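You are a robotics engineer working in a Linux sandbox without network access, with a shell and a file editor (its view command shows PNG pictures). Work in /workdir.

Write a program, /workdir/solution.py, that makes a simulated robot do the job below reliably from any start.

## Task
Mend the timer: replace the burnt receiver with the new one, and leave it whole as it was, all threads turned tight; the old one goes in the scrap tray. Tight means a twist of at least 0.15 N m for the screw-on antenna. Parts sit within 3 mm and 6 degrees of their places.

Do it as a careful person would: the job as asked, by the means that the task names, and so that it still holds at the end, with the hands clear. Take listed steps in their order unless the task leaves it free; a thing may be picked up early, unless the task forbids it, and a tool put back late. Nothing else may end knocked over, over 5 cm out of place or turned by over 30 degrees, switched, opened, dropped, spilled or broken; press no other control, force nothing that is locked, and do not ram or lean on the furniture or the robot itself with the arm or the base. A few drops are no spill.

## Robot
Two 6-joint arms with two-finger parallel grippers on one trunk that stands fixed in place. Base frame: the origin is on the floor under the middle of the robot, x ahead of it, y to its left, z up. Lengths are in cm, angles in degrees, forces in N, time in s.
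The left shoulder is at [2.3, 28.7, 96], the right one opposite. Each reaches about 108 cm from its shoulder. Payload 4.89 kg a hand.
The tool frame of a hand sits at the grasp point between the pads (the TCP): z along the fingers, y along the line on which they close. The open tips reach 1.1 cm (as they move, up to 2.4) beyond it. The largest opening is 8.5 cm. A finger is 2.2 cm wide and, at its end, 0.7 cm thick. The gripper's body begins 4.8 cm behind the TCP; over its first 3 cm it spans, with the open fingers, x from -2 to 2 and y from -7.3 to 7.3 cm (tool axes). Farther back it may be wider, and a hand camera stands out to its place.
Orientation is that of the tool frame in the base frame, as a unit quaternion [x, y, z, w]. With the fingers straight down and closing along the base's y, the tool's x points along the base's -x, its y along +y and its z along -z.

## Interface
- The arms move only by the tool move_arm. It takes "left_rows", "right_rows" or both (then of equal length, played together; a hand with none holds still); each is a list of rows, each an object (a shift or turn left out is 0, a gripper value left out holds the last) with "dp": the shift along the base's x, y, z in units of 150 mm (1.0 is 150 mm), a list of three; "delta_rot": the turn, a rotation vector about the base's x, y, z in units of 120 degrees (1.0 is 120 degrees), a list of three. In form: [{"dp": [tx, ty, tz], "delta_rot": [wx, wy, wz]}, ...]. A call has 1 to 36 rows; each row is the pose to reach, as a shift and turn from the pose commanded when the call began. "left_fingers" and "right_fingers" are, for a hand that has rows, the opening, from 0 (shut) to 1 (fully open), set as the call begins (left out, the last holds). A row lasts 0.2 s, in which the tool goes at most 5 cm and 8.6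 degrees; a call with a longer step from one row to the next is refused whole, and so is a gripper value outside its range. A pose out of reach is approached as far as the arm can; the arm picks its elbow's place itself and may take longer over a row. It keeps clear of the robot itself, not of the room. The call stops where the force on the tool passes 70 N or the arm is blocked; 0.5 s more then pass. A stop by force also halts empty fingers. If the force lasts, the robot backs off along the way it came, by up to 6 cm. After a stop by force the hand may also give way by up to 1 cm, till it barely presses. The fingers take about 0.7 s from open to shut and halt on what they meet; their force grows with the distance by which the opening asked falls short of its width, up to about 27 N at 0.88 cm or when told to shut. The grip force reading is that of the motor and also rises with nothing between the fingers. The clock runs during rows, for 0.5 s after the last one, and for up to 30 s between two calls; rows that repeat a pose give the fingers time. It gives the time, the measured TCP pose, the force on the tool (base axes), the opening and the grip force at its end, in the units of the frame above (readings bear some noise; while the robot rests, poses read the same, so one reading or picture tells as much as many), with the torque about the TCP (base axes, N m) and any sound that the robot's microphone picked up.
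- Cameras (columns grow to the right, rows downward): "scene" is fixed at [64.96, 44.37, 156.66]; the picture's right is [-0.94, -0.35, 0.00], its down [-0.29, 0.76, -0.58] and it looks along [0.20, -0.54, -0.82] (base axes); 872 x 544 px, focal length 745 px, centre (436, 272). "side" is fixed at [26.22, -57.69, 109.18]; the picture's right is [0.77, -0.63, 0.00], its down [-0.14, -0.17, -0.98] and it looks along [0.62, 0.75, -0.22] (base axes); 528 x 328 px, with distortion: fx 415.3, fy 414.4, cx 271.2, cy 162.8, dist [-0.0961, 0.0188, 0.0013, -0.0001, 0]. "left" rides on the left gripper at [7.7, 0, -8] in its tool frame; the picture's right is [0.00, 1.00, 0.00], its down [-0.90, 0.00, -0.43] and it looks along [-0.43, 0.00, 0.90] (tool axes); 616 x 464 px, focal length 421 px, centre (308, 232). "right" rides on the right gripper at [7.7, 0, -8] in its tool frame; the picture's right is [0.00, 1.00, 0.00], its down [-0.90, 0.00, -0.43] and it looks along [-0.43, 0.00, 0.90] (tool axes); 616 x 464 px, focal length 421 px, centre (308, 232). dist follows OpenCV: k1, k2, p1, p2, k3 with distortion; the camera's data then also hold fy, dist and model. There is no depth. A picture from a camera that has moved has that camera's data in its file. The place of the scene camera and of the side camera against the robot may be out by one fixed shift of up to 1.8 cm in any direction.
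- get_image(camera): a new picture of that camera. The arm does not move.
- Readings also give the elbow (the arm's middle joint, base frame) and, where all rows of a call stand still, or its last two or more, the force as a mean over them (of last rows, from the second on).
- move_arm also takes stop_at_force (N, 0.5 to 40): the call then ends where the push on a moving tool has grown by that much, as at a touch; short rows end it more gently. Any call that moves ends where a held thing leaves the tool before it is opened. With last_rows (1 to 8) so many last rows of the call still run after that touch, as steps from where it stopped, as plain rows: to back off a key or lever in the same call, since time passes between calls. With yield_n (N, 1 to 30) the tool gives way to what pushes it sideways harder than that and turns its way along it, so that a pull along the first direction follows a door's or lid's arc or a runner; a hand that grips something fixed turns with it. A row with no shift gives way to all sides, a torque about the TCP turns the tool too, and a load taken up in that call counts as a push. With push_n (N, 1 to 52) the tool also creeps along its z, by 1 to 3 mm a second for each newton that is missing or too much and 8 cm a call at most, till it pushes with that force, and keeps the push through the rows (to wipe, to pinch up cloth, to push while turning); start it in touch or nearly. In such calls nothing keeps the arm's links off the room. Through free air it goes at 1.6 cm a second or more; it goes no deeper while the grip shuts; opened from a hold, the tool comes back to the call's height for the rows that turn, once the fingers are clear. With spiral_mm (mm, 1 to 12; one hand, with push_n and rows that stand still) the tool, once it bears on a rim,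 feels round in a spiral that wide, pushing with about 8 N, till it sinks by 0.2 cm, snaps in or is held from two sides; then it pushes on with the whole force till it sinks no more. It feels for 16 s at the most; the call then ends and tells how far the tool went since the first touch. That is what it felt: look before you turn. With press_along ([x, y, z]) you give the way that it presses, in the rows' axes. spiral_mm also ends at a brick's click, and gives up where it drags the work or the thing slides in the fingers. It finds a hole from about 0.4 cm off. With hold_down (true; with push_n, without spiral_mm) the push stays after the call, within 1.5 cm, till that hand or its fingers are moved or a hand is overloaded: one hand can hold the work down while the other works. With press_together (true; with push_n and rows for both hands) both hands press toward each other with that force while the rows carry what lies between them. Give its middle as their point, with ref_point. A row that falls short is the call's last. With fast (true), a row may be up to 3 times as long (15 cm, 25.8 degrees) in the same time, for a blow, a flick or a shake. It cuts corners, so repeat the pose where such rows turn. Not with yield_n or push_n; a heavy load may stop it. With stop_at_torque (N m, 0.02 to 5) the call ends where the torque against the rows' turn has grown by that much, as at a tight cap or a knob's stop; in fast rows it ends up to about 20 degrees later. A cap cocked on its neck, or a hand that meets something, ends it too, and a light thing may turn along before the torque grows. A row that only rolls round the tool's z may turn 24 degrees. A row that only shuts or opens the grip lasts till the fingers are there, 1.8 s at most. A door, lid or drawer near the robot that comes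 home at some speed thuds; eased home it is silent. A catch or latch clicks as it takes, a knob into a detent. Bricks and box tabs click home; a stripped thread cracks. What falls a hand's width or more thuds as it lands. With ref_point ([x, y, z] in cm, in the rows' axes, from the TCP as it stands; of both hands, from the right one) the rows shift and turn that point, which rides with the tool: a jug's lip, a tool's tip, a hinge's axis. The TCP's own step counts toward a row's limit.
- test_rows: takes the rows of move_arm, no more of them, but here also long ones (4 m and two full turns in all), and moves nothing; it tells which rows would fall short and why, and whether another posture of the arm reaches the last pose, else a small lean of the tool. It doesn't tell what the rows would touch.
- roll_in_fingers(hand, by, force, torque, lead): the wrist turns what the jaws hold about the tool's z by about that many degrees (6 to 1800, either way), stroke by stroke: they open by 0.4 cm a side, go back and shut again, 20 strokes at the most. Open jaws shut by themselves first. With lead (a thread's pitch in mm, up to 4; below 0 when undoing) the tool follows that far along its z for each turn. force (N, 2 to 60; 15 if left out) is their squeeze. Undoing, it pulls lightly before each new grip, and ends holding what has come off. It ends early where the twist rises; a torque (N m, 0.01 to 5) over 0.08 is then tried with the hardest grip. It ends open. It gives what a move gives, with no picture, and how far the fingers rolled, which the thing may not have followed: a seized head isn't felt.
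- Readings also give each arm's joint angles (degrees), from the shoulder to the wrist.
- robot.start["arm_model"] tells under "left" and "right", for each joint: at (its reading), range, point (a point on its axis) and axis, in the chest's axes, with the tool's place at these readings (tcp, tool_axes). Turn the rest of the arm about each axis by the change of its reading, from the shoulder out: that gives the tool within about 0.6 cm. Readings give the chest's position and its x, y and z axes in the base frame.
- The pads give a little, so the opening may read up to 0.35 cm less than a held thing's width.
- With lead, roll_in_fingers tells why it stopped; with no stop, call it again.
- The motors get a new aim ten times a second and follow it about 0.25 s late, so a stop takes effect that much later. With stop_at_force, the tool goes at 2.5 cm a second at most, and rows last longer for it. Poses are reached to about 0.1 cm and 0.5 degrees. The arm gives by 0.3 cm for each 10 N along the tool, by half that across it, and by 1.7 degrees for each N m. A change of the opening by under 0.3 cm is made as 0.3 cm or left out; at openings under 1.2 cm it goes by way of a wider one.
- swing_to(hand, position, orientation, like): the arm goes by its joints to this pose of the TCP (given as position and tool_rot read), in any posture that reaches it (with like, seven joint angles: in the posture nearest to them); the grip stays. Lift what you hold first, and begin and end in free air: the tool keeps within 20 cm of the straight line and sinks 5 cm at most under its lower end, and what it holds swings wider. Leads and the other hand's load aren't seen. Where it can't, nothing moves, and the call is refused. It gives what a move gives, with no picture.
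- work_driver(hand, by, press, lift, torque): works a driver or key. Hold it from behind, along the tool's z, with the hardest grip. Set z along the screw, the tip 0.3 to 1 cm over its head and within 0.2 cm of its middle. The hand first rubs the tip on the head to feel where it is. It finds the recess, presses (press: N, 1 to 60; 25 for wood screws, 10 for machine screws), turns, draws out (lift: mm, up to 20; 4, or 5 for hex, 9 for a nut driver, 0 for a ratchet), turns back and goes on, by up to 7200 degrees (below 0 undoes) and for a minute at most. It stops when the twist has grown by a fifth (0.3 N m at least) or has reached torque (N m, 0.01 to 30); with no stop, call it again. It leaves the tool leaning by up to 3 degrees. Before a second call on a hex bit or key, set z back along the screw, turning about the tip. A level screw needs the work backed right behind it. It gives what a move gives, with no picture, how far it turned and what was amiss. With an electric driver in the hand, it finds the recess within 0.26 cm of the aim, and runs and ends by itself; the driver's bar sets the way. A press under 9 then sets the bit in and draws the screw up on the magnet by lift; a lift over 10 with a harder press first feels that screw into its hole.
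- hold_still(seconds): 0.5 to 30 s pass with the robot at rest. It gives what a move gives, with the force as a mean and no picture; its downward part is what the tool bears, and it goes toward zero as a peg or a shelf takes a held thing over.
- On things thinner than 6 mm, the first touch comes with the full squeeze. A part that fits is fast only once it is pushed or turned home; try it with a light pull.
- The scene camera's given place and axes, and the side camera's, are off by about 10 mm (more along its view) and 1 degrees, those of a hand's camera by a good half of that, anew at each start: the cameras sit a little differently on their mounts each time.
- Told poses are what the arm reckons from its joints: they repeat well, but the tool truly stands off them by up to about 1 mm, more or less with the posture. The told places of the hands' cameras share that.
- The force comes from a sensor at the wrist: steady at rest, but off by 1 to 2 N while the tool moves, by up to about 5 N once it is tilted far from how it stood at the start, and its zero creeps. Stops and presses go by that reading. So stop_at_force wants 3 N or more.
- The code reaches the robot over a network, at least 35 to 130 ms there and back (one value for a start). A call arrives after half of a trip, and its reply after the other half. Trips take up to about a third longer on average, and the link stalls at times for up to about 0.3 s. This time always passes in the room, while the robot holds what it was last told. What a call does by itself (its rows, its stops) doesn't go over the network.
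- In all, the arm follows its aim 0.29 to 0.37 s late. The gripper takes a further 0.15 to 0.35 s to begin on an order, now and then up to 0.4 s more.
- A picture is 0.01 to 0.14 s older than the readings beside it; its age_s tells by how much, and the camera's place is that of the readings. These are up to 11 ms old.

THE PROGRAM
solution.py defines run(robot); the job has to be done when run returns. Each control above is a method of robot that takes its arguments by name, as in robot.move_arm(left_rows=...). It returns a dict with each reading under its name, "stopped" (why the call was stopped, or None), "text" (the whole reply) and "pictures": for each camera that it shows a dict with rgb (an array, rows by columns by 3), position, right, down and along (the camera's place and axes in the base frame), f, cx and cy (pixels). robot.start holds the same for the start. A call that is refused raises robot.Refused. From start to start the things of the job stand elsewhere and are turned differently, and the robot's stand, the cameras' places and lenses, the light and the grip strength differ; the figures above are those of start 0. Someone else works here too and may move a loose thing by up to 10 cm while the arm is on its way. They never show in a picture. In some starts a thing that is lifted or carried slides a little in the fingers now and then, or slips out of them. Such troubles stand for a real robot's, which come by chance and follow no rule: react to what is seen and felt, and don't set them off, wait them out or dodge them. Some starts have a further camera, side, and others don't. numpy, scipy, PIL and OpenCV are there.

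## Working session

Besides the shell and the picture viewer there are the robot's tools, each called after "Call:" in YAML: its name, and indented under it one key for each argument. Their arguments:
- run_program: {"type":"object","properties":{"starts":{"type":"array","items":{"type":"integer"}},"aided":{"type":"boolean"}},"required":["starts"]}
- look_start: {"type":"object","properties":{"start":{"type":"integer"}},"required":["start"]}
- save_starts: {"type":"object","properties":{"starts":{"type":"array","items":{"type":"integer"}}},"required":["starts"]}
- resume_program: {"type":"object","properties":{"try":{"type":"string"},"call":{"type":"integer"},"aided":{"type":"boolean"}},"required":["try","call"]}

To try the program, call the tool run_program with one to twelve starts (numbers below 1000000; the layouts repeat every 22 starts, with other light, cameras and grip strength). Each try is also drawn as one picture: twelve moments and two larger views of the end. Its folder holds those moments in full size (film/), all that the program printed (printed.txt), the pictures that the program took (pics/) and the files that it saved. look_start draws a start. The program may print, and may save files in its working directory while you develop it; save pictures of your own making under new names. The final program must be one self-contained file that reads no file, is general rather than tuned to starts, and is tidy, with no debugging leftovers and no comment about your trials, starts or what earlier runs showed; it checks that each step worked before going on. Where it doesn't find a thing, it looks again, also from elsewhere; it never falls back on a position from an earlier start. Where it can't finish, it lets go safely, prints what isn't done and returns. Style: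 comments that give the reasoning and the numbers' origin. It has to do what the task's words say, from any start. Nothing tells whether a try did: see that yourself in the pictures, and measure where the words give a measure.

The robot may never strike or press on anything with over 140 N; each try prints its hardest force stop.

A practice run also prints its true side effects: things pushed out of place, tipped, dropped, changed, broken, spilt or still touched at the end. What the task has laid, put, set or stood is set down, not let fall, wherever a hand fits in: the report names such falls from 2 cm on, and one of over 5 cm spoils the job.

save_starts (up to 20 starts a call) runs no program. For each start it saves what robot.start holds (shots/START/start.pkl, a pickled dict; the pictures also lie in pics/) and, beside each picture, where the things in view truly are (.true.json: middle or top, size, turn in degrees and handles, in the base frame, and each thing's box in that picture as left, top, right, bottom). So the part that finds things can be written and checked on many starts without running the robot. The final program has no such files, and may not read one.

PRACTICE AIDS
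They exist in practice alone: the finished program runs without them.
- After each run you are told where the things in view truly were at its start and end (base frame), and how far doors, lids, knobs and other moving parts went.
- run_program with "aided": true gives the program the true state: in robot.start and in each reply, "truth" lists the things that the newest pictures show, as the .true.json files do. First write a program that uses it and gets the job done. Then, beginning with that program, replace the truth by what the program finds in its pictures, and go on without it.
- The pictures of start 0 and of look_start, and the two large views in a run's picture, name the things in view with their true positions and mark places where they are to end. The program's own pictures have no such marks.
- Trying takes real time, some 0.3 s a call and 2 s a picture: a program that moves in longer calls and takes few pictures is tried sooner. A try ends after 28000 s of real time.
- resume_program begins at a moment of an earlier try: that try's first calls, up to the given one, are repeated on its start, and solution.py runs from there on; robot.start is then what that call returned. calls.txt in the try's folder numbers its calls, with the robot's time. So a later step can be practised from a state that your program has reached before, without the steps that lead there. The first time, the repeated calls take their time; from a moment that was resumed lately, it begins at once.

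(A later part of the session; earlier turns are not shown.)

View /tmp/a.png

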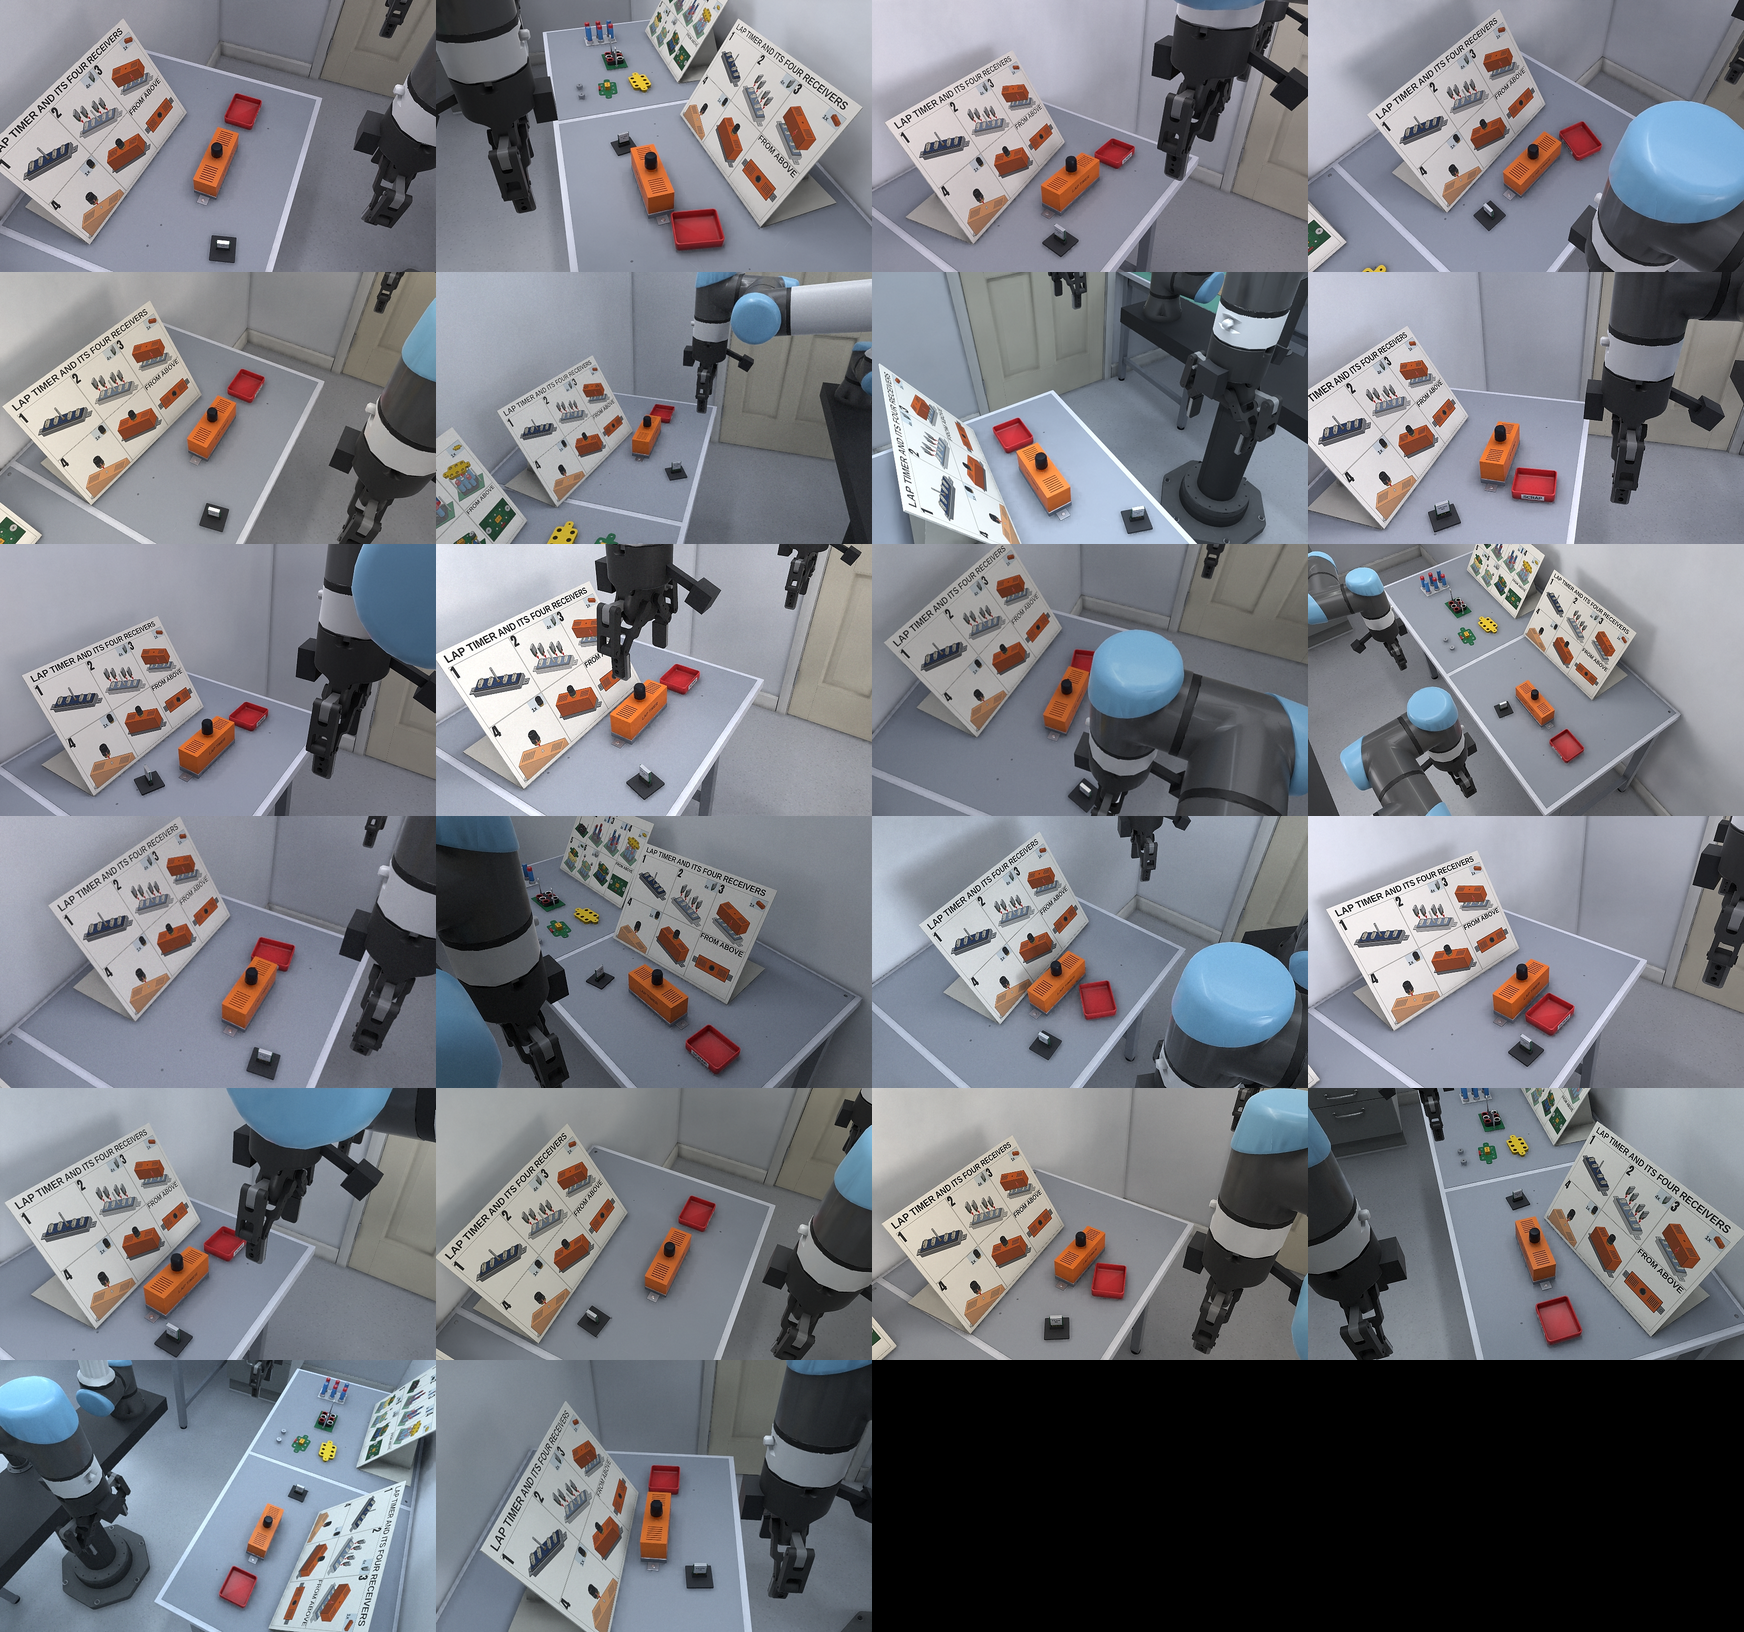

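```bash
mkdir -p /workdir/dev; cd /workdir; cat > dev/lib0.py <<'EOF'
import numpy as np, json
from scipy.spatial.transform import Rotation as Rot
def rz(a): return Rot.from_euler('z',a,degrees=True).as_matrix()
def ry(a): return Rot.from_euler('y',a,degrees=True).as_matrix()
def rx(a): return Rot.from_euler('x',a,degrees=True).as_matrix()
DOWN=np.diag([-1.,1,-1])
def ori(yaw=0,tilt=0,roll=0): return rz(yaw)@ry(-tilt)@rx(roll)@DOWN
class Arm:
    def __init__(s,robot,hand):
        s.r=robot; s.h=hand; s.last=robot.start
    @property
    def p(s): return np.array(s.last[s.h+'_position'],float)
    @property
    def R(s): return Rot.from_quat(s.last[s.h+'_tool_rot']).as_matrix()
    def show(s,tag=''):
        l=s.last; h=s.h
        print(tag,'t',l['time'],'p',l[h+'_position'],'e',np.round(Rot.from_matrix(s.R@DOWN).as_euler('xyz',degrees=True),2),'F',l[h+'_force'],'M',l[h+'_moment'],'w',l[h+'_gripper_width'],'g',l[h+'_grasp_force'],'stop',l['stopped'],{k:v for k,v in l.items() if not k.startswith(('left_','right_','chest')) and k not in('time','text','pictures','truth','stopped','arm_model')})
    def go(s,p=None,R=None,w=None,step=3.,astep=7.,n=None,hold=0,**kw):
        p=s.p if p is None else np.array(p,float); R=s.R if R is None else R
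        d=p-s.p; rv=Rot.from_matrix(R@s.R.T).as_rotvec(degrees=True)
        n=n or int(max(1,np.ceil(np.linalg.norm(d)/step),np.ceil(np.linalg.norm(rv)/astep)))
        rows=[{'dp':list(d*k/n/15),'delta_rot':list(rv*k/n/120)} for k in range(1,n+1)]
        rows+=[rows[-1]]*hold
        a={s.h+'_rows':rows}
        if w is not None: a[s.h+'_fingers']=w/8.5
        s.last=s.r.move_arm(**a,**kw); return s.last
    def pic(s,cam=None):
        r=s.r.get_image(camera=cam or s.h); return r
def truth(r):
    return {t['name']:t for t in r.get('truth',[])}
EOF
cat > dev/e1.py <<'EOF'
def run(robot):
    print(robot.start.get('truth'))
    print([m for m in dir(robot) if not m.startswith('_')])
    A=Arm(robot,'left')
    r=A.go([74.1,18.4,86],ori(0)); print(r['text']); print(r.keys(), r['pictures'].keys())
    r=A.pic(); print(r['text']); print(r.keys(), r['pictures'].keys())
    A.go([74.1,18.4,82],ori(-75)); A.show(); A.pic()
    A.go([74.1,18.4,82],ori(105),astep=8); A.show(); A.pic()
    A.go([78,8,92],ori(0),astep=8); A.show(); A.pic()
    A.go([82.5,0,90],ori(0)); A.show(); A.pic()
    A.go([82.5,0,83.2],ori(0),w=4.5); A.show(); A.pic()
    A.go(w=2.0,hold=4); A.show(); r=A.pic()
    for i in range(3):
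        A.last=r=robot.roll_in_fingers(hand='left',by=-1080,lead=-1.0,force=25); print(r['text']); A.show()
        r=A.pic(); print(r.get('truth'))
        if A.last['left_grasp_force']>5 : break
EOF
cat dev/lib0.py dev/e1.py > solution.py
```

```text
(no output)
```

Call:
run_program:
  starts: [0]
  aided: true

```text
start 0: the program ran to its end; ended at 221 s after 20 calls; force stops 0; side effects: timer aerial is still touched; picture: runs/003_start0/film.png
truly, at the start (base frame, cm): timer cover middle [82.5, 0.0, 78.0], turned -90.0 degrees; receiver middle [74.1, 18.4, 76.7], turned -75.0 degrees; screw-on antenna middle [82.5, 0.0, 82.6], turned -90.0 degrees; scrap tray top [82.0, -19.0, 74.4], turned -90.0 degrees; card holder middle [74.1, 18.4, 74.7], turned -75.0 degrees
truly, at the end (base frame, cm): timer cover middle [82.5, 0.0, 78.0], turned -90.0 degrees; receiver middle [74.1, 18.4, 76.7], turned -75.0 degrees; screw-on antenna middle [82.5, 0.0, 83.6], turned 42.0 degrees; scrap tray top [82.0, -19.0, 74.4], turned -90.0 degrees; scrap tray middle [82.0, -19.0, 75.2], turned -90.0 degrees; card holder middle [74.1, 18.4, 74.7], turned -75.0 degrees; lap timer leaflet middle [108.8, 6.0, 87.3], turned -97.0 degrees; knurled nut middle [72.0, 42.7, 74.6], turned -90.0 degrees
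], 'size': [9.6, 8.0, 2.4], 'yaw': -90.0, 'tilt': 0, 'foot_top_z': [74.0, 76.4]}, {'name': 'card holder', 'centre': [74.1, 18.4, 74.7], 'size': [5.6, 5.6, 1.5], 'yaw': -75.0, 'tilt': 0, 'foot_top_z': [74.0, 75.5]}, {'name': 'lap timer leaflet', 'centre': [108.8, 6.0, 87.3], 'size': [42.0, 19.3, 26.5], 'yaw': -97.0, 'tilt': 0, 'foot_top_z': [74.0, 100.5]}, {'name': 'knurled nut', 'centre': [72.0, 42.7, 74.6], 'size': [1.9, 2.0, 1.3], 'yaw': -90.0, 'tilt': 0, 'foot_top_z': [74.0, 75.3]}]
time: 221.2
left_position: [82.51, 0.02, 84.19]
left_tool_rot: [0.908, -0.419, 0.001, 0.0]
left_force: [0.7, 0.1, -0.5]
left_moment: [0.0, 0.11, 0.01]
left_gripper_width: 2.79
left_grasp_force: 26.8
left_joint angles: [19.9, 62.4, 0.0, 38.3, 100.8, 89.9, 150.4]
left_elbow: [41.19, 28.51, 115.7]
right_position: [56.6, -20.68, 112.4]
right_tool_rot: [0.0, 1.0, 0.0, 0.0]
right_force: [-0.3, -0.2, 0.6]
right_moment: [0.02, -0.04, 0.0]
right_gripper_width: 8.53
right_grasp_force: 0.0
right_joint angles: [8.7, 5.5, 0.0, 87.0, 92.5, 90.0, 8.7]
right_elbow: [9.91, -40.7, 138.3]
chest position: [-0.0, -0.0, 95.99]
chest axes: [[1.0, 0.0, 0.0], [0.0, 1.0, 0.0], [0.0, 0.0, 1.0]]
fingers rolled: -720.0
strokes: 5
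stopped: it has come off its thread and is still held
 t 221.2 p [82.51, 0.02, 84.19] e [-5.0000e-02  1.0000e-01  1.3046e+02] F [0.7, 0.1, -0.5] M [0.0, 0.11, 0.01] w 2.79 g 26.8 stop it has come off its thread and is still held {'fingers rolled': -720.0, 'strokes': 5}
[{'name': 'timer cover', 'centre': [82.5, 0.0, 78.0], 'size': [15.8, 5.6, 5.2], 'yaw': -90.0, 'tilt': 0, 'foot_top_z': [75.4, 80.6]}, {'name': 'receiver', 'centre': [74.1, 18.4, 76.7], 'size': [0.8, 3.0, 3.8], 'yaw': -75.0, 'tilt': 0, 'foot_top_z': [74.8, 78.6]}, {'name': 'screw-on antenna', 'centre': [82.5, 0.0, 83.6], 'size': [2.8, 2.8, 4.1], 'yaw': 42.0, 'tilt': 1, 'foot_top_z': [81.5, 85.6]}, {'name': 'scrap tray', 'top': [82.0, -19.0, 74.4], 'size': [8.6, 7.0], 'yaw': -90.0}, {'name': 'scrap tray', 'centre': [82.0, -19.0, 75.2], 'size': [9.6, 8.0, 2.4], 'yaw': -90.0, 'tilt': 0, 'foot_top_z': [74.0, 76.4]}, {'name': 'card holder', 'centre': [74.1, 18.4, 74.7], 'size': [5.6, 5.6, 1.5], 'yaw': -75.0, 'tilt': 0, 'foot_top_z': [74.0, 75.5]}, {'name': 'lap timer leaflet', 'centre': [108.8, 6.0, 87.3], 'size': [42.0, 19.3, 26.5], 'yaw': -97.0, 'tilt': 0, 'foot_top_z': [74.0, 100.5]}, {'name': 'knurled nut', 'centre': [72.0, 42.7, 74.6], 'size': [1.9, 2.0, 1.3], 'yaw': -90.0, 'tilt': 0, 'foot_top_z': [74.0, 75.3]}]
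```

```bash
cd /workdir/runs/003_start0; ls . pics film; cat calls.txt; grep -v -E "^(right_|chest|left_elbow|\[\{)" printed.txt | cut -c1-330
```

```text
.:
calls.txt
film
film.png
pics
printed.txt
solution.py

film:
00_0s.png
01_6s.png
02_6s.png
03_11s.png
04_16s.png
05_16s.png
06_90s.png
07_90s.png
08_157s.png
09_221s.png
10_221s.png
11_221s.png

pics:
000_left.json
000_left.png
000_right.json
000_right.png
000_scene.json
000_scene.png
000_side.json
000_side.png
002_left.json
002_left.png
005_left.json
005_left.png
008_left.json
008_left.png
010_left.json
010_left.png
013_left.json
013_left.png
015_left.json
015_left.png
017_left.json
017_left.png
020_left.json
020_left.png
023_left.json
023_left.png
026_left.json
026_left.png
1 3.0 s move_arm
2 3.0 s get_image
3 5.9 s move_arm
4 6.0 s get_image
5 11.3 s move_arm
6 11.3 s get_image
7 14.9 s move_arm
8 14.9 s get_image
9 16.4 s move_arm
10 16.5 s get_image
11 17.8 s move_arm
12 17.9 s get_image
13 20.2 s move_arm
14 20.2 s get_image
15 89.7 s roll_in_fingers
16 89.7 s get_image
17 156.6 s roll_in_fingers
18 156.6 s get_image
19 221.2 s roll_in_fingers
20 221.2 s get_image
['Refused', 'start']
time: 3.0
left_position: [74.13, 18.42, 85.98]
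left_tool_rot: [0.0, 1.0, 0.0, -0.001]
left_force: [0.6, -0.2, 0.2]
left_moment: [0.0, 0.09, 0.0]
left_gripper_width: 8.53
left_grasp_force: 0.1
left_joint angles: [8.4, 38.7, 0.0, 80.2, 118.8, 90.0, 8.4]
left joints allow a turn about the tool's z of: [180.0, -160.0]
dict_keys(['stopped', 'text', 'time', 'left_position', 'left_tool_rot', 'left_force', 'left_moment', 'left_gripper_width', 'left_grasp_force', 'left_joint angles', 'left_elbow', 'right_position', 'right_tool_rot', 'right_force', 'right_moment', 'right_gripper_width', 'right_grasp_force', 'right_joint angles', 'right_elbow', "lef
taken
dict_keys(['stopped', 'text', 'taken', 'truth', 'pictures']) dict_keys(['left'])
 t 5.9 p [74.06, 18.4, 81.99] e [ -0.23   0.11 -74.89] F [0.4, 0.0, 0.5] M [0.0, 0.05, 0.03] w 8.53 g 0.0 stop None {"left joints allow a turn about the tool's z of": [100.0, -240.0]}
 t 11.3 p [74.08, 18.38, 82.03] e [4.1000e-01 3.0000e-02 1.0479e+02] F [0.4, 0.3, 0.5] M [-0.06, 0.09, 0.0] w 8.53 g 0.1 stop None {"left joints allow a turn about the tool's z of": [280.0, -60.0]}
 t 14.9 p [78.0, 7.96, 92.02] e [-0.11 -0.23  0.11] F [0.5, 0.3, 0.1] M [-0.06, 0.09, 0.01] w 8.53 g 0.0 stop None {"left joints allow a turn about the tool's z of": [190.0, -160.0]}
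 t 16.4 p [82.53, 0.0, 90.03] e [-0.   -0.11  0.23] F [0.7, 0.4, 0.4] M [-0.08, 0.13, 0.01] w 8.53 g 0.0 stop None {"left joints allow a turn about the tool's z of": [190.0, -150.0]}
 t 17.8 p [82.48, 0.01, 83.16] e [ 0.   -0.11 -0.34] F [0.5, 0.1, 0.2] M [-0.03, 0.08, 0.01] w 4.52 g 0.1 stop None {"left joints allow a turn about the tool's z of": [190.0, -150.0]}
 t 20.2 p [82.5, 0.04, 83.13] e [ 0.   -0.11 -0.34] F [0.7, 0.1, 0.5] M [-0.01, 0.1, 0.02] w 2.75 g 15.7 stop None {"left joints allow a turn about the tool's z of": [190.0, -150.0]}
time: 89.7
left_position: [82.5, 0.01, 83.32]
left_tool_rot: [0.906, -0.424, -0.003, -0.004]
left_force: [0.0, 0.6, 0.0]
left_mean force: [-0.21, 0.28, 0.29]
left_moment: [-0.1, 0.01, 0.02]
left_gripper_width: 4.11
left_grasp_force: 0.1
left_joint angles: [20.1, 63.2, 0.0, 37.9, 100.8, 90.5, 149.9]
fingers rolled: -850.0
strokes: 6
 t 89.7 p [82.5, 0.01, 83.32] e [ -0.27  -0.51 129.84] F [0.0, 0.6, 0.0] M [-0.1, 0.01, 0.02] w 4.11 g 0.1 stop None {'fingers rolled': -850.0, 'strokes': 6}
time: 156.6
left_position: [82.5, 0.04, 83.52]
left_tool_rot: [0.907, -0.421, -0.004, 0.0]
left_force: [-0.4, 0.4, 0.3]
left_mean force: [-0.22, 0.49, 0.36]
left_moment: [-0.04, -0.06, 0.01]
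left_gripper_width: 4.11
left_grasp_force: 0.1
left_joint angles: [19.9, 63.1, 0.0, 37.8, 100.5, 90.0, 150.1]
fingers rolled: -720.0
strokes: 5
 t 156.6 p [82.5, 0.04, 83.52] e [  0.19  -0.42 130.2 ] F [-0.4, 0.4, 0.3] M [-0.04, -0.06, 0.01] w 4.11 g 0.1 stop None {'fingers rolled': -720.0, 'strokes': 5}
time: 221.2
left_position: [82.51, 0.02, 84.19]
left_tool_rot: [0.908, -0.419, 0.001, 0.0]
left_force: [0.7, 0.1, -0.5]
left_moment: [0.0, 0.11, 0.01]
left_gripper_width: 2.79
left_grasp_force: 26.8
left_joint angles: [19.9, 62.4, 0.0, 38.3, 100.8, 89.9, 150.4]
fingers rolled: -720.0
strokes: 5
stopped: it has come off its thread and is still held
 t 221.2 p [82.51, 0.02, 84.19] e [-5.0000e-02  1.0000e-01  1.3046e+02] F [0.7, 0.1, -0.5] M [0.0, 0.11, 0.01] w 2.79 g 26.8 stop it has come off its thread and is still held {'fingers rolled': -720.0, 'strokes': 5}
```

```bash
cd /workdir; cat > dev/mont.py <<'EOF'
import sys
from PIL import Image, ImageDraw
def mont(files,cols,out='/tmp/a.png',scale=1.0,crop=None):
    ims=[Image.open(f).convert('RGB') for f in files]
    if crop: ims=[i.crop(crop) for i in ims]
    ims=[i.resize((int(i.width*scale),int(i.height*scale)),Image.LANCZOS) for i in ims]
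    w=max(i.width for i in ims);h=max(i.height for i in ims)
    W=Image.new('RGB',(w*cols,h*((len(ims)+cols-1)//cols)))
    for k,i in enumerate(ims):
        ImageDraw.Draw(i).text((3,3),'/'.join(files[k].split('/')[-3::2]),fill=(255,255,0))
        W.paste(i,((k%cols)*w,(k//cols)*h))
    W.save(out)
if __name__=='__main__':
    a=sys.argv[1:]; crop=None
    if a[0].startswith('c='): crop=tuple(map(int,a[0][2:].split(','))); a=a[1:]
    mont(a[2:],int(a[0]),scale=float(a[1]),crop=crop)
EOF
P=runs/003_start0/pics; python3 dev/mont.py 3 1 $P/{002,005,008,010,013,015,017,020,026}_left.png
```

```text
(no output)
```

View /tmp/a.png

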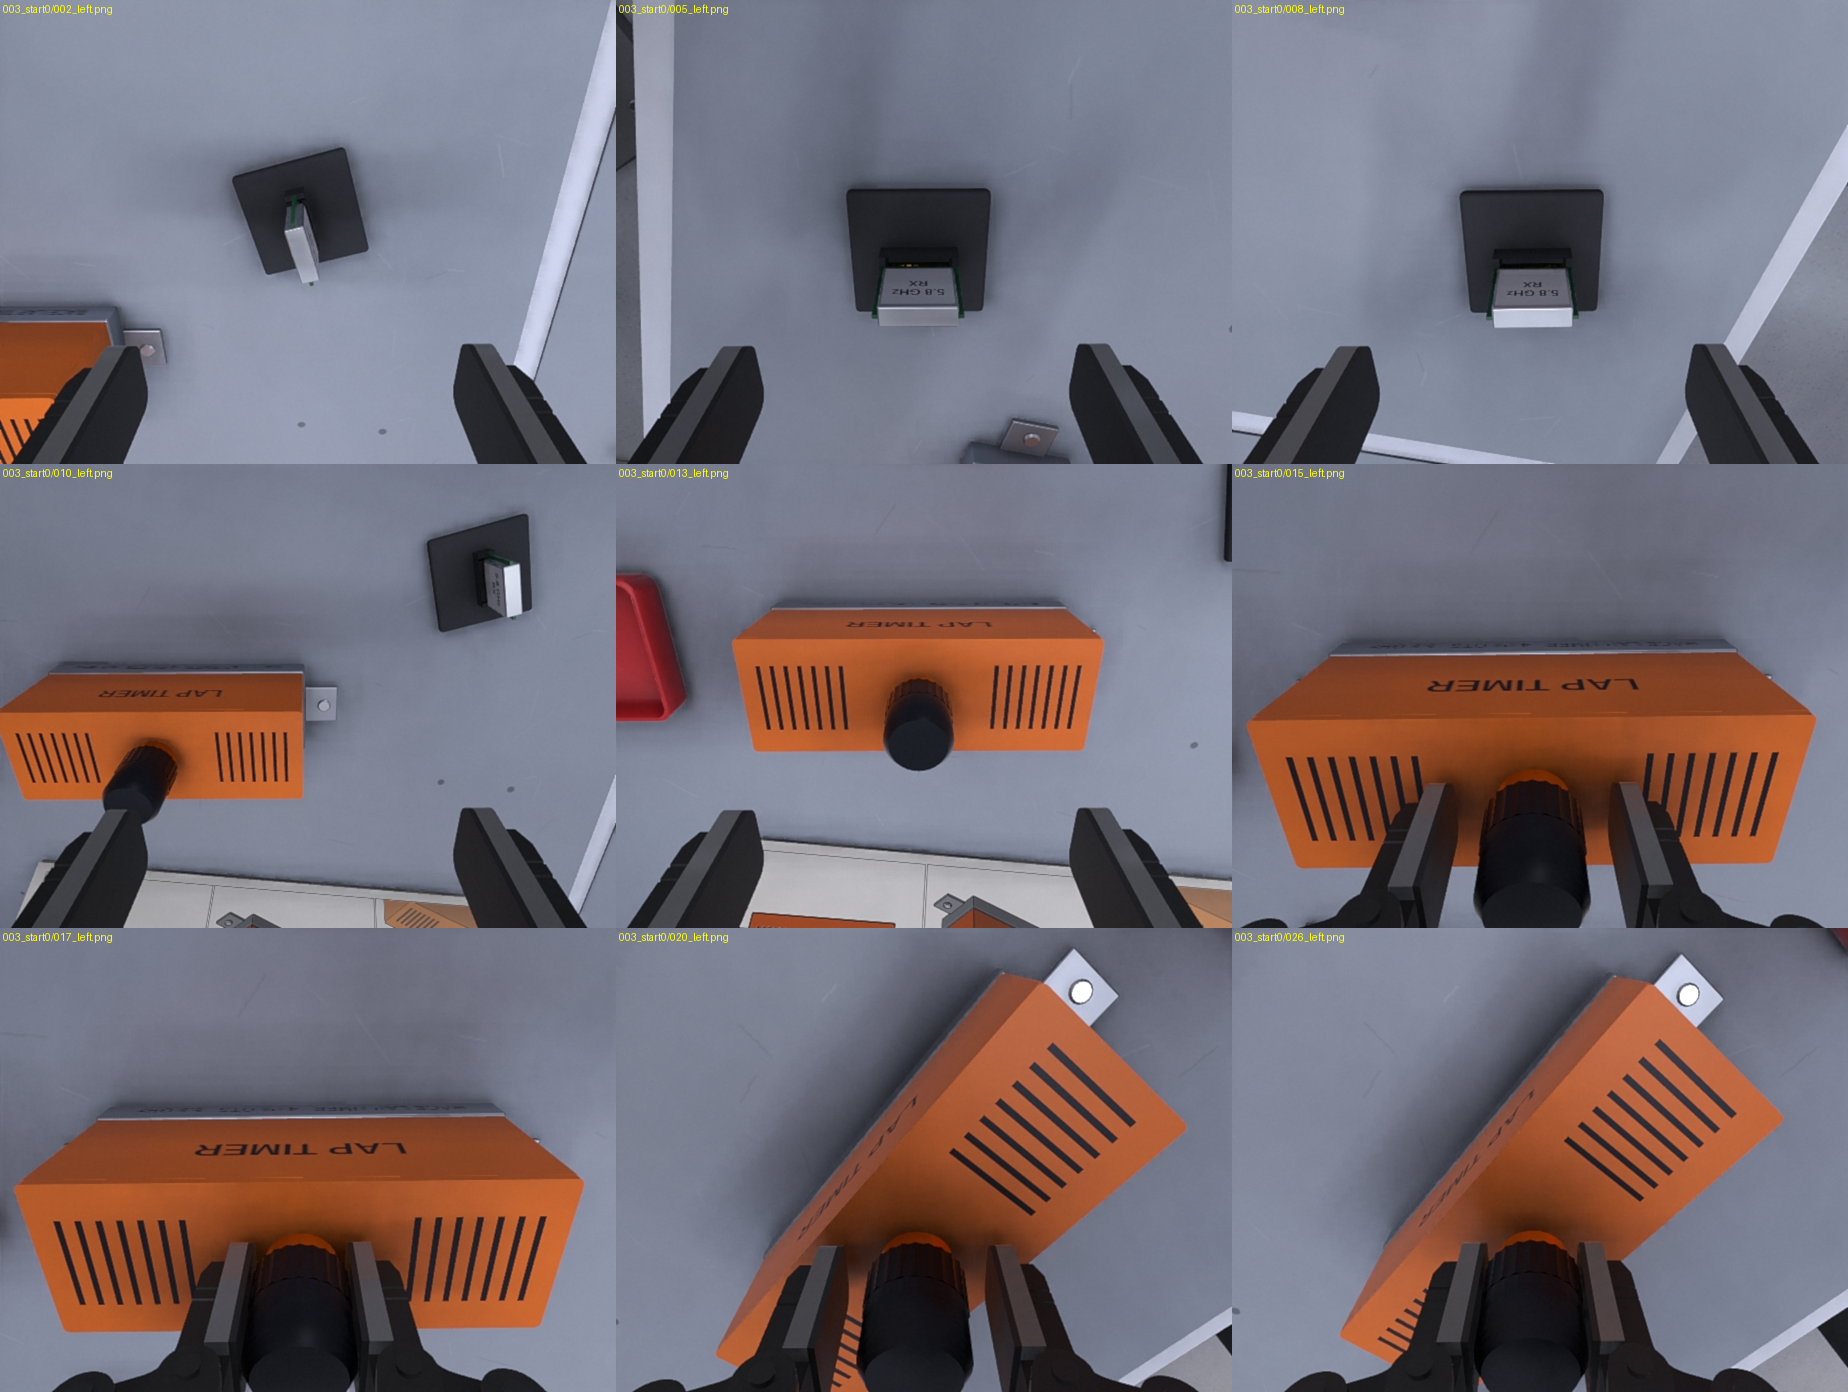

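```bash
cd /workdir; cat > dev/e2.py <<'EOF'
def run(robot):
    A=Arm(robot,'left')
    A.go(A.p+[0,0,4]); A.show('up'); r=A.pic(); print(truth(r).get('screw-on antenna'))
    A.go([88,18,88],ori(0),astep=8); A.show(); A.pic()
    A.go([88,18,78]); 
    A.go([88,18,75.5],stop_at_force=4,step=0.4); A.show('down'); r=A.pic(); print(truth(r).get('screw-on antenna'))
    A.go(w=5,hold=4); A.go([88,18,88]); r=A.pic(); print(truth(r).get('screw-on antenna'))
    A.go([82.5,0,88],ori(0),w=8.5); A.pic()
    A.go([82.5,0,88],ori(0,20)); A.pic()
    A.go([82.5,0,88],ori(90)); A.pic()
    A.go([82.5,0,79.5],ori(90)); A.show(); A.pic()
    A.go(w=4.5,hold=5); A.show('grip'); A.pic()
    A.go([82.5,0,81],step=0.3,stop_at_force=20); A.show('lift'); A.pic()
    A.go([82.5,0,88],step=1); A.show('lift'); r=A.pic(); print(r['truth']); A.pic('side'); A.pic('scene')
    A.go([71,0,88]); A.go([71,0,79.5]); A.go([71,0,77],stop_at_force=4,step=0.4); A.show('down'); A.pic()
    A.go(w=8.5,hold=4); A.go([71,0,88]); A.pic()
    A.go([82.5,0,88],ori(90)); A.pic()
    A.go([82.5,0,86],ori(0)); r=A.pic(); print(r['truth'])
    A.go([82.5,0,86],ori(0,25)); r=A.pic();
    A.go([82.5,0,86],ori(-45,10)); r=A.pic();
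    A.go([82.5,0,86],ori(-90,0)); r=A.pic();
    A.go([82.5,0,86],ori(0,0),astep=8); r=A.pic('scene');
EOF
cat dev/lib0.py dev/e2.py > solution.py
```

```text
(no output)
```

Call:
resume_program:
  try: "003_start0"
  call: 19
  aided: true

```text
start 0: the program ran to its end; ended at 272 s after 45 calls; force stops 0; side effects: none; picture: runs/004_start0/film.png
truly, at the start (base frame, cm): timer cover middle [82.5, 0.0, 78.0], turned -90.0 degrees; receiver middle [74.1, 18.4, 76.7], turned -75.0 degrees; screw-on antenna middle [82.5, 0.0, 82.6], turned -90.0 degrees; scrap tray top [82.0, -19.0, 74.4], turned -90.0 degrees; card holder middle [74.1, 18.4, 74.7], turned -75.0 degrees
truly, at the end (base frame, cm): timer cover middle [71.0, -0.1, 76.6], turned -90.0 degrees; receiver middle [82.5, 5.8, 78.1], turned -90.0 degrees; receiver middle [82.5, 2.6, 78.1], turned -90.0 degrees; receiver middle [74.1, 18.4, 76.7], turned -75.0 degrees; receiver middle [82.5, -5.8, 78.1], turned -90.0 degrees; screw-on antenna middle [88.1, 17.9, 76.0], turned -78.0 degrees; burnt receiver middle [82.5, -2.6, 78.1], turned -90.0 degrees; scrap tray top [82.0, -19.0, 74.4], turned -90.0 degrees; scrap tray middle [82.0, -19.0, 75.2], turned -90.0 degrees; card holder middle [74.1, 18.4, 74.7], turned -75.0 degrees; lap timer leaflet middle [108.8, 6.0, 87.3], turned -97.0 degrees
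: [2.8, 2.8, 4.1], 'yaw': -78.0, 'tilt': 0, 'foot_top_z': [74.0, 78.1]}, {'name': 'scrap tray', 'top': [82.0, -19.0, 74.4], 'size': [8.6, 7.0], 'yaw': -90.0}, {'name': 'scrap tray', 'centre': [82.0, -19.0, 75.2], 'size': [9.6, 8.0, 2.4], 'yaw': -90.0, 'tilt': 0, 'foot_top_z': [74.0, 76.4]}, {'name': 'card holder', 'centre': [74.1, 18.4, 74.7], 'size': [5.6, 5.6, 1.5], 'yaw': -75.0, 'tilt': 0, 'foot_top_z': [74.0, 75.5]}, {'name': 'lap timer leaflet', 'centre': [108.8, 6.0, 87.3], 'size': [42.0, 19.3, 26.5], 'yaw': -97.0, 'tilt': 0, 'foot_top_z': [74.0, 100.5]}]
down t 254.0 p [71.01, -0.01, 78.08] e [ 0.    0.16 90.  ] F [0.3, 0.8, 0.5] M [-0.1, 0.0, 0.02] w 5.61 g 26.8 stop stopped in row 7 (left hand): the force on the tool changed by as much as was asked; the commanded pose now lies on the row's line, as far along as the tool got {"left joints allow a turn about the tool's z of": [280.0, -60.0], 'stopped in row 7 (left hand)': "the force on the tool changed by as much as was asked; the commanded pose now lies on the row's line, as far along as the tool got"}
[{'name': 'timer cover', 'centre': [71.0, -0.1, 76.6], 'size': [15.8, 5.6, 5.2], 'yaw': -90.0, 'tilt': 0, 'foot_top_z': [74.0, 79.2]}, {'name': 'receiver', 'centre': [82.5, 5.8, 78.1], 'size': [0.8, 3.0, 3.8], 'yaw': -90.0, 'tilt': 0, 'foot_top_z': [76.2, 80.0]}, {'name': 'receiver', 'centre': [82.5, 2.6, 78.1], 'size': [0.8, 3.0, 3.8], 'yaw': -90.0, 'tilt': 0, 'foot_top_z': [76.2, 80.0]}, {'name': 'receiver', 'centre': [74.1, 18.4, 76.7], 'size': [0.8, 3.0, 3.8], 'yaw': -75.0, 'tilt': 0, 'foot_top_z': [74.8, 78.6]}, {'name': 'receiver', 'centre': [82.5, -5.8, 78.1], 'size': [0.8, 3.0, 3.8], 'yaw': -90.0, 'tilt': 0, 'foot_top_z': [76.2, 80.0]}, {'name': 'screw-on antenna', 'centre': [88.1, 17.9, 76.0], 'size': [2.8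, 2.8, 4.1], 'yaw': -78.0, 'tilt': 0, 'foot_top_z': [74.0, 78.1]}, {'name': 'burnt receiver', 'centre': [82.5, -2.6, 78.1], 'size': [0.8, 3.0, 3.8], 'yaw': -90.0, 'tilt': 0, 'foot_top_z': [76.2, 80.0]}, {'name': 'scrap tray', 'top': [82.0, -19.0, 74.4], 'size': [8.6, 7.0], 'yaw': -90.0}, {'name': 'scrap tray', 'centre': [82.0, -19.0, 75.2], 'size': [9.6, 8.0, 2.4], 'yaw': -90.0, 'tilt': 0, 'foot_top_z': [74.0, 76.4]}, {'name': 'card holder', 'centre': [74.1, 18.4, 74.7], 'size': [5.6, 5.6, 1.5], 'yaw': -75.0, 'tilt': 0, 'foot_top_z': [74.0, 75.5]}, {'name': 'lap timer leaflet', 'centre': [108.8, 6.0, 87.3], 'size': [42.0, 19.3, 26.5], 'yaw': -97.0, 'tilt': 0, 'foot_top_z': [74.0, 100.5]}]
```

```bash
cd /workdir/runs/004_start0; grep -v -E "^(right_|chest|left_elbow|\[\{)" printed.txt | cut -c1-170; ls pics/*.png | tr '\n' ' '; cd /workdir; F=($(ls runs/004_start0/pics/*_left.png)); echo ${#F[@]}; python3 dev/mont.py 3 1 ${F[@]: -9}; cp /tmp/a.png /tmp/b.png;  python3 dev/mont.py 3 0.8 ${F[@]: -18:9}
```

```text
up t 222.3 p [82.52, 0.04, 88.19] e [-5.0000e-02  1.0000e-01  1.3046e+02] F [0.2, 0.0, -0.6] M [0.0, 0.05, 0.0] w 2.79 g 26.7 stop None {"left joints allow a turn about t
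{'name': 'screw-on antenna', 'centre': [82.5, 0.0, 87.6], 'size': [2.8, 2.8, 4.1], 'yaw': 42.0, 'tilt': 1, 'foot_top_z': [85.5, 89.7]}
 t 226.5 p [87.96, 18.0, 88.04] e [-0.23  0.11  0.11] F [0.1, -0.5, 0.2] M [0.08, 0.03, 0.04] w 2.79 g 26.8 stop None {"left joints allow a turn about the tool's z of": [
down t 229.8 p [88.02, 17.96, 76.69] e [-0.23  0.12  0.23] F [0.8, 0.0, 0.8] M [0.02, 0.04, 0.04] w 2.72 g 26.8 stop stopped in row 6 (left hand): the force on the tool c
{'name': 'screw-on antenna', 'centre': [88.0, 17.9, 76.1], 'size': [2.8, 2.8, 4.1], 'yaw': -78.0, 'tilt': 1, 'foot_top_z': [74.0, 78.1]}
{'name': 'screw-on antenna', 'centre': [88.1, 17.9, 76.0], 'size': [2.8, 2.8, 4.1], 'yaw': -78.0, 'tilt': 0, 'foot_top_z': [74.0, 78.1]}
 t 242.2 p [82.51, 0.07, 79.48] e [ 0.    0.16 90.16] F [0.4, 0.3, 0.2] M [-0.05, 0.07, 0.02] w 8.47 g 0.1 stop None {"left joints allow a turn about the tool's z of": [2
grip t 244.7 p [82.5, 0.07, 79.47] e [ 0.    0.16 90.16] F [-0.1, 0.0, -0.2] M [0.02, -0.05, 0.01] w 5.61 g 26.4 stop None {"left joints allow a turn about the tool's z o
lift t 246.7 p [82.49, -0.09, 80.99] e [ 0.    0.16 90.16] F [0.4, 0.2, -0.8] M [0.01, 0.09, 0.02] w 5.61 g 27.1 stop None {"left joints allow a turn about the tool's z o
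lift t 249.1 p [82.49, 0.11, 87.98] e [ 0.    0.16 90.16] F [0.4, 0.3, -0.9] M [-0.04, 0.06, 0.02] w 5.61 g 26.3 stop None {"left joints allow a turn about the tool's z o
down t 254.0 p [71.01, -0.01, 78.08] e [ 0.    0.16 90.  ] F [0.3, 0.8, 0.5] M [-0.1, 0.0, 0.02] w 5.61 g 26.8 stop stopped in row 7 (left hand): the force on the tool ch
pics/028_left.png pics/030_left.png pics/033_left.png pics/037_left.png pics/039_left.png pics/041_left.png pics/043_left.png pics/045_left.png pics/047_left.png pics/050_left.png pics/052_left.png pics/053_side.png pics/054_scene.png pics/058_left.png pics/061_left.png pics/063_left.png pics/066_left.png pics/068_left.png pics/070_left.png pics/072_left.png pics/074_scene.png 18
```

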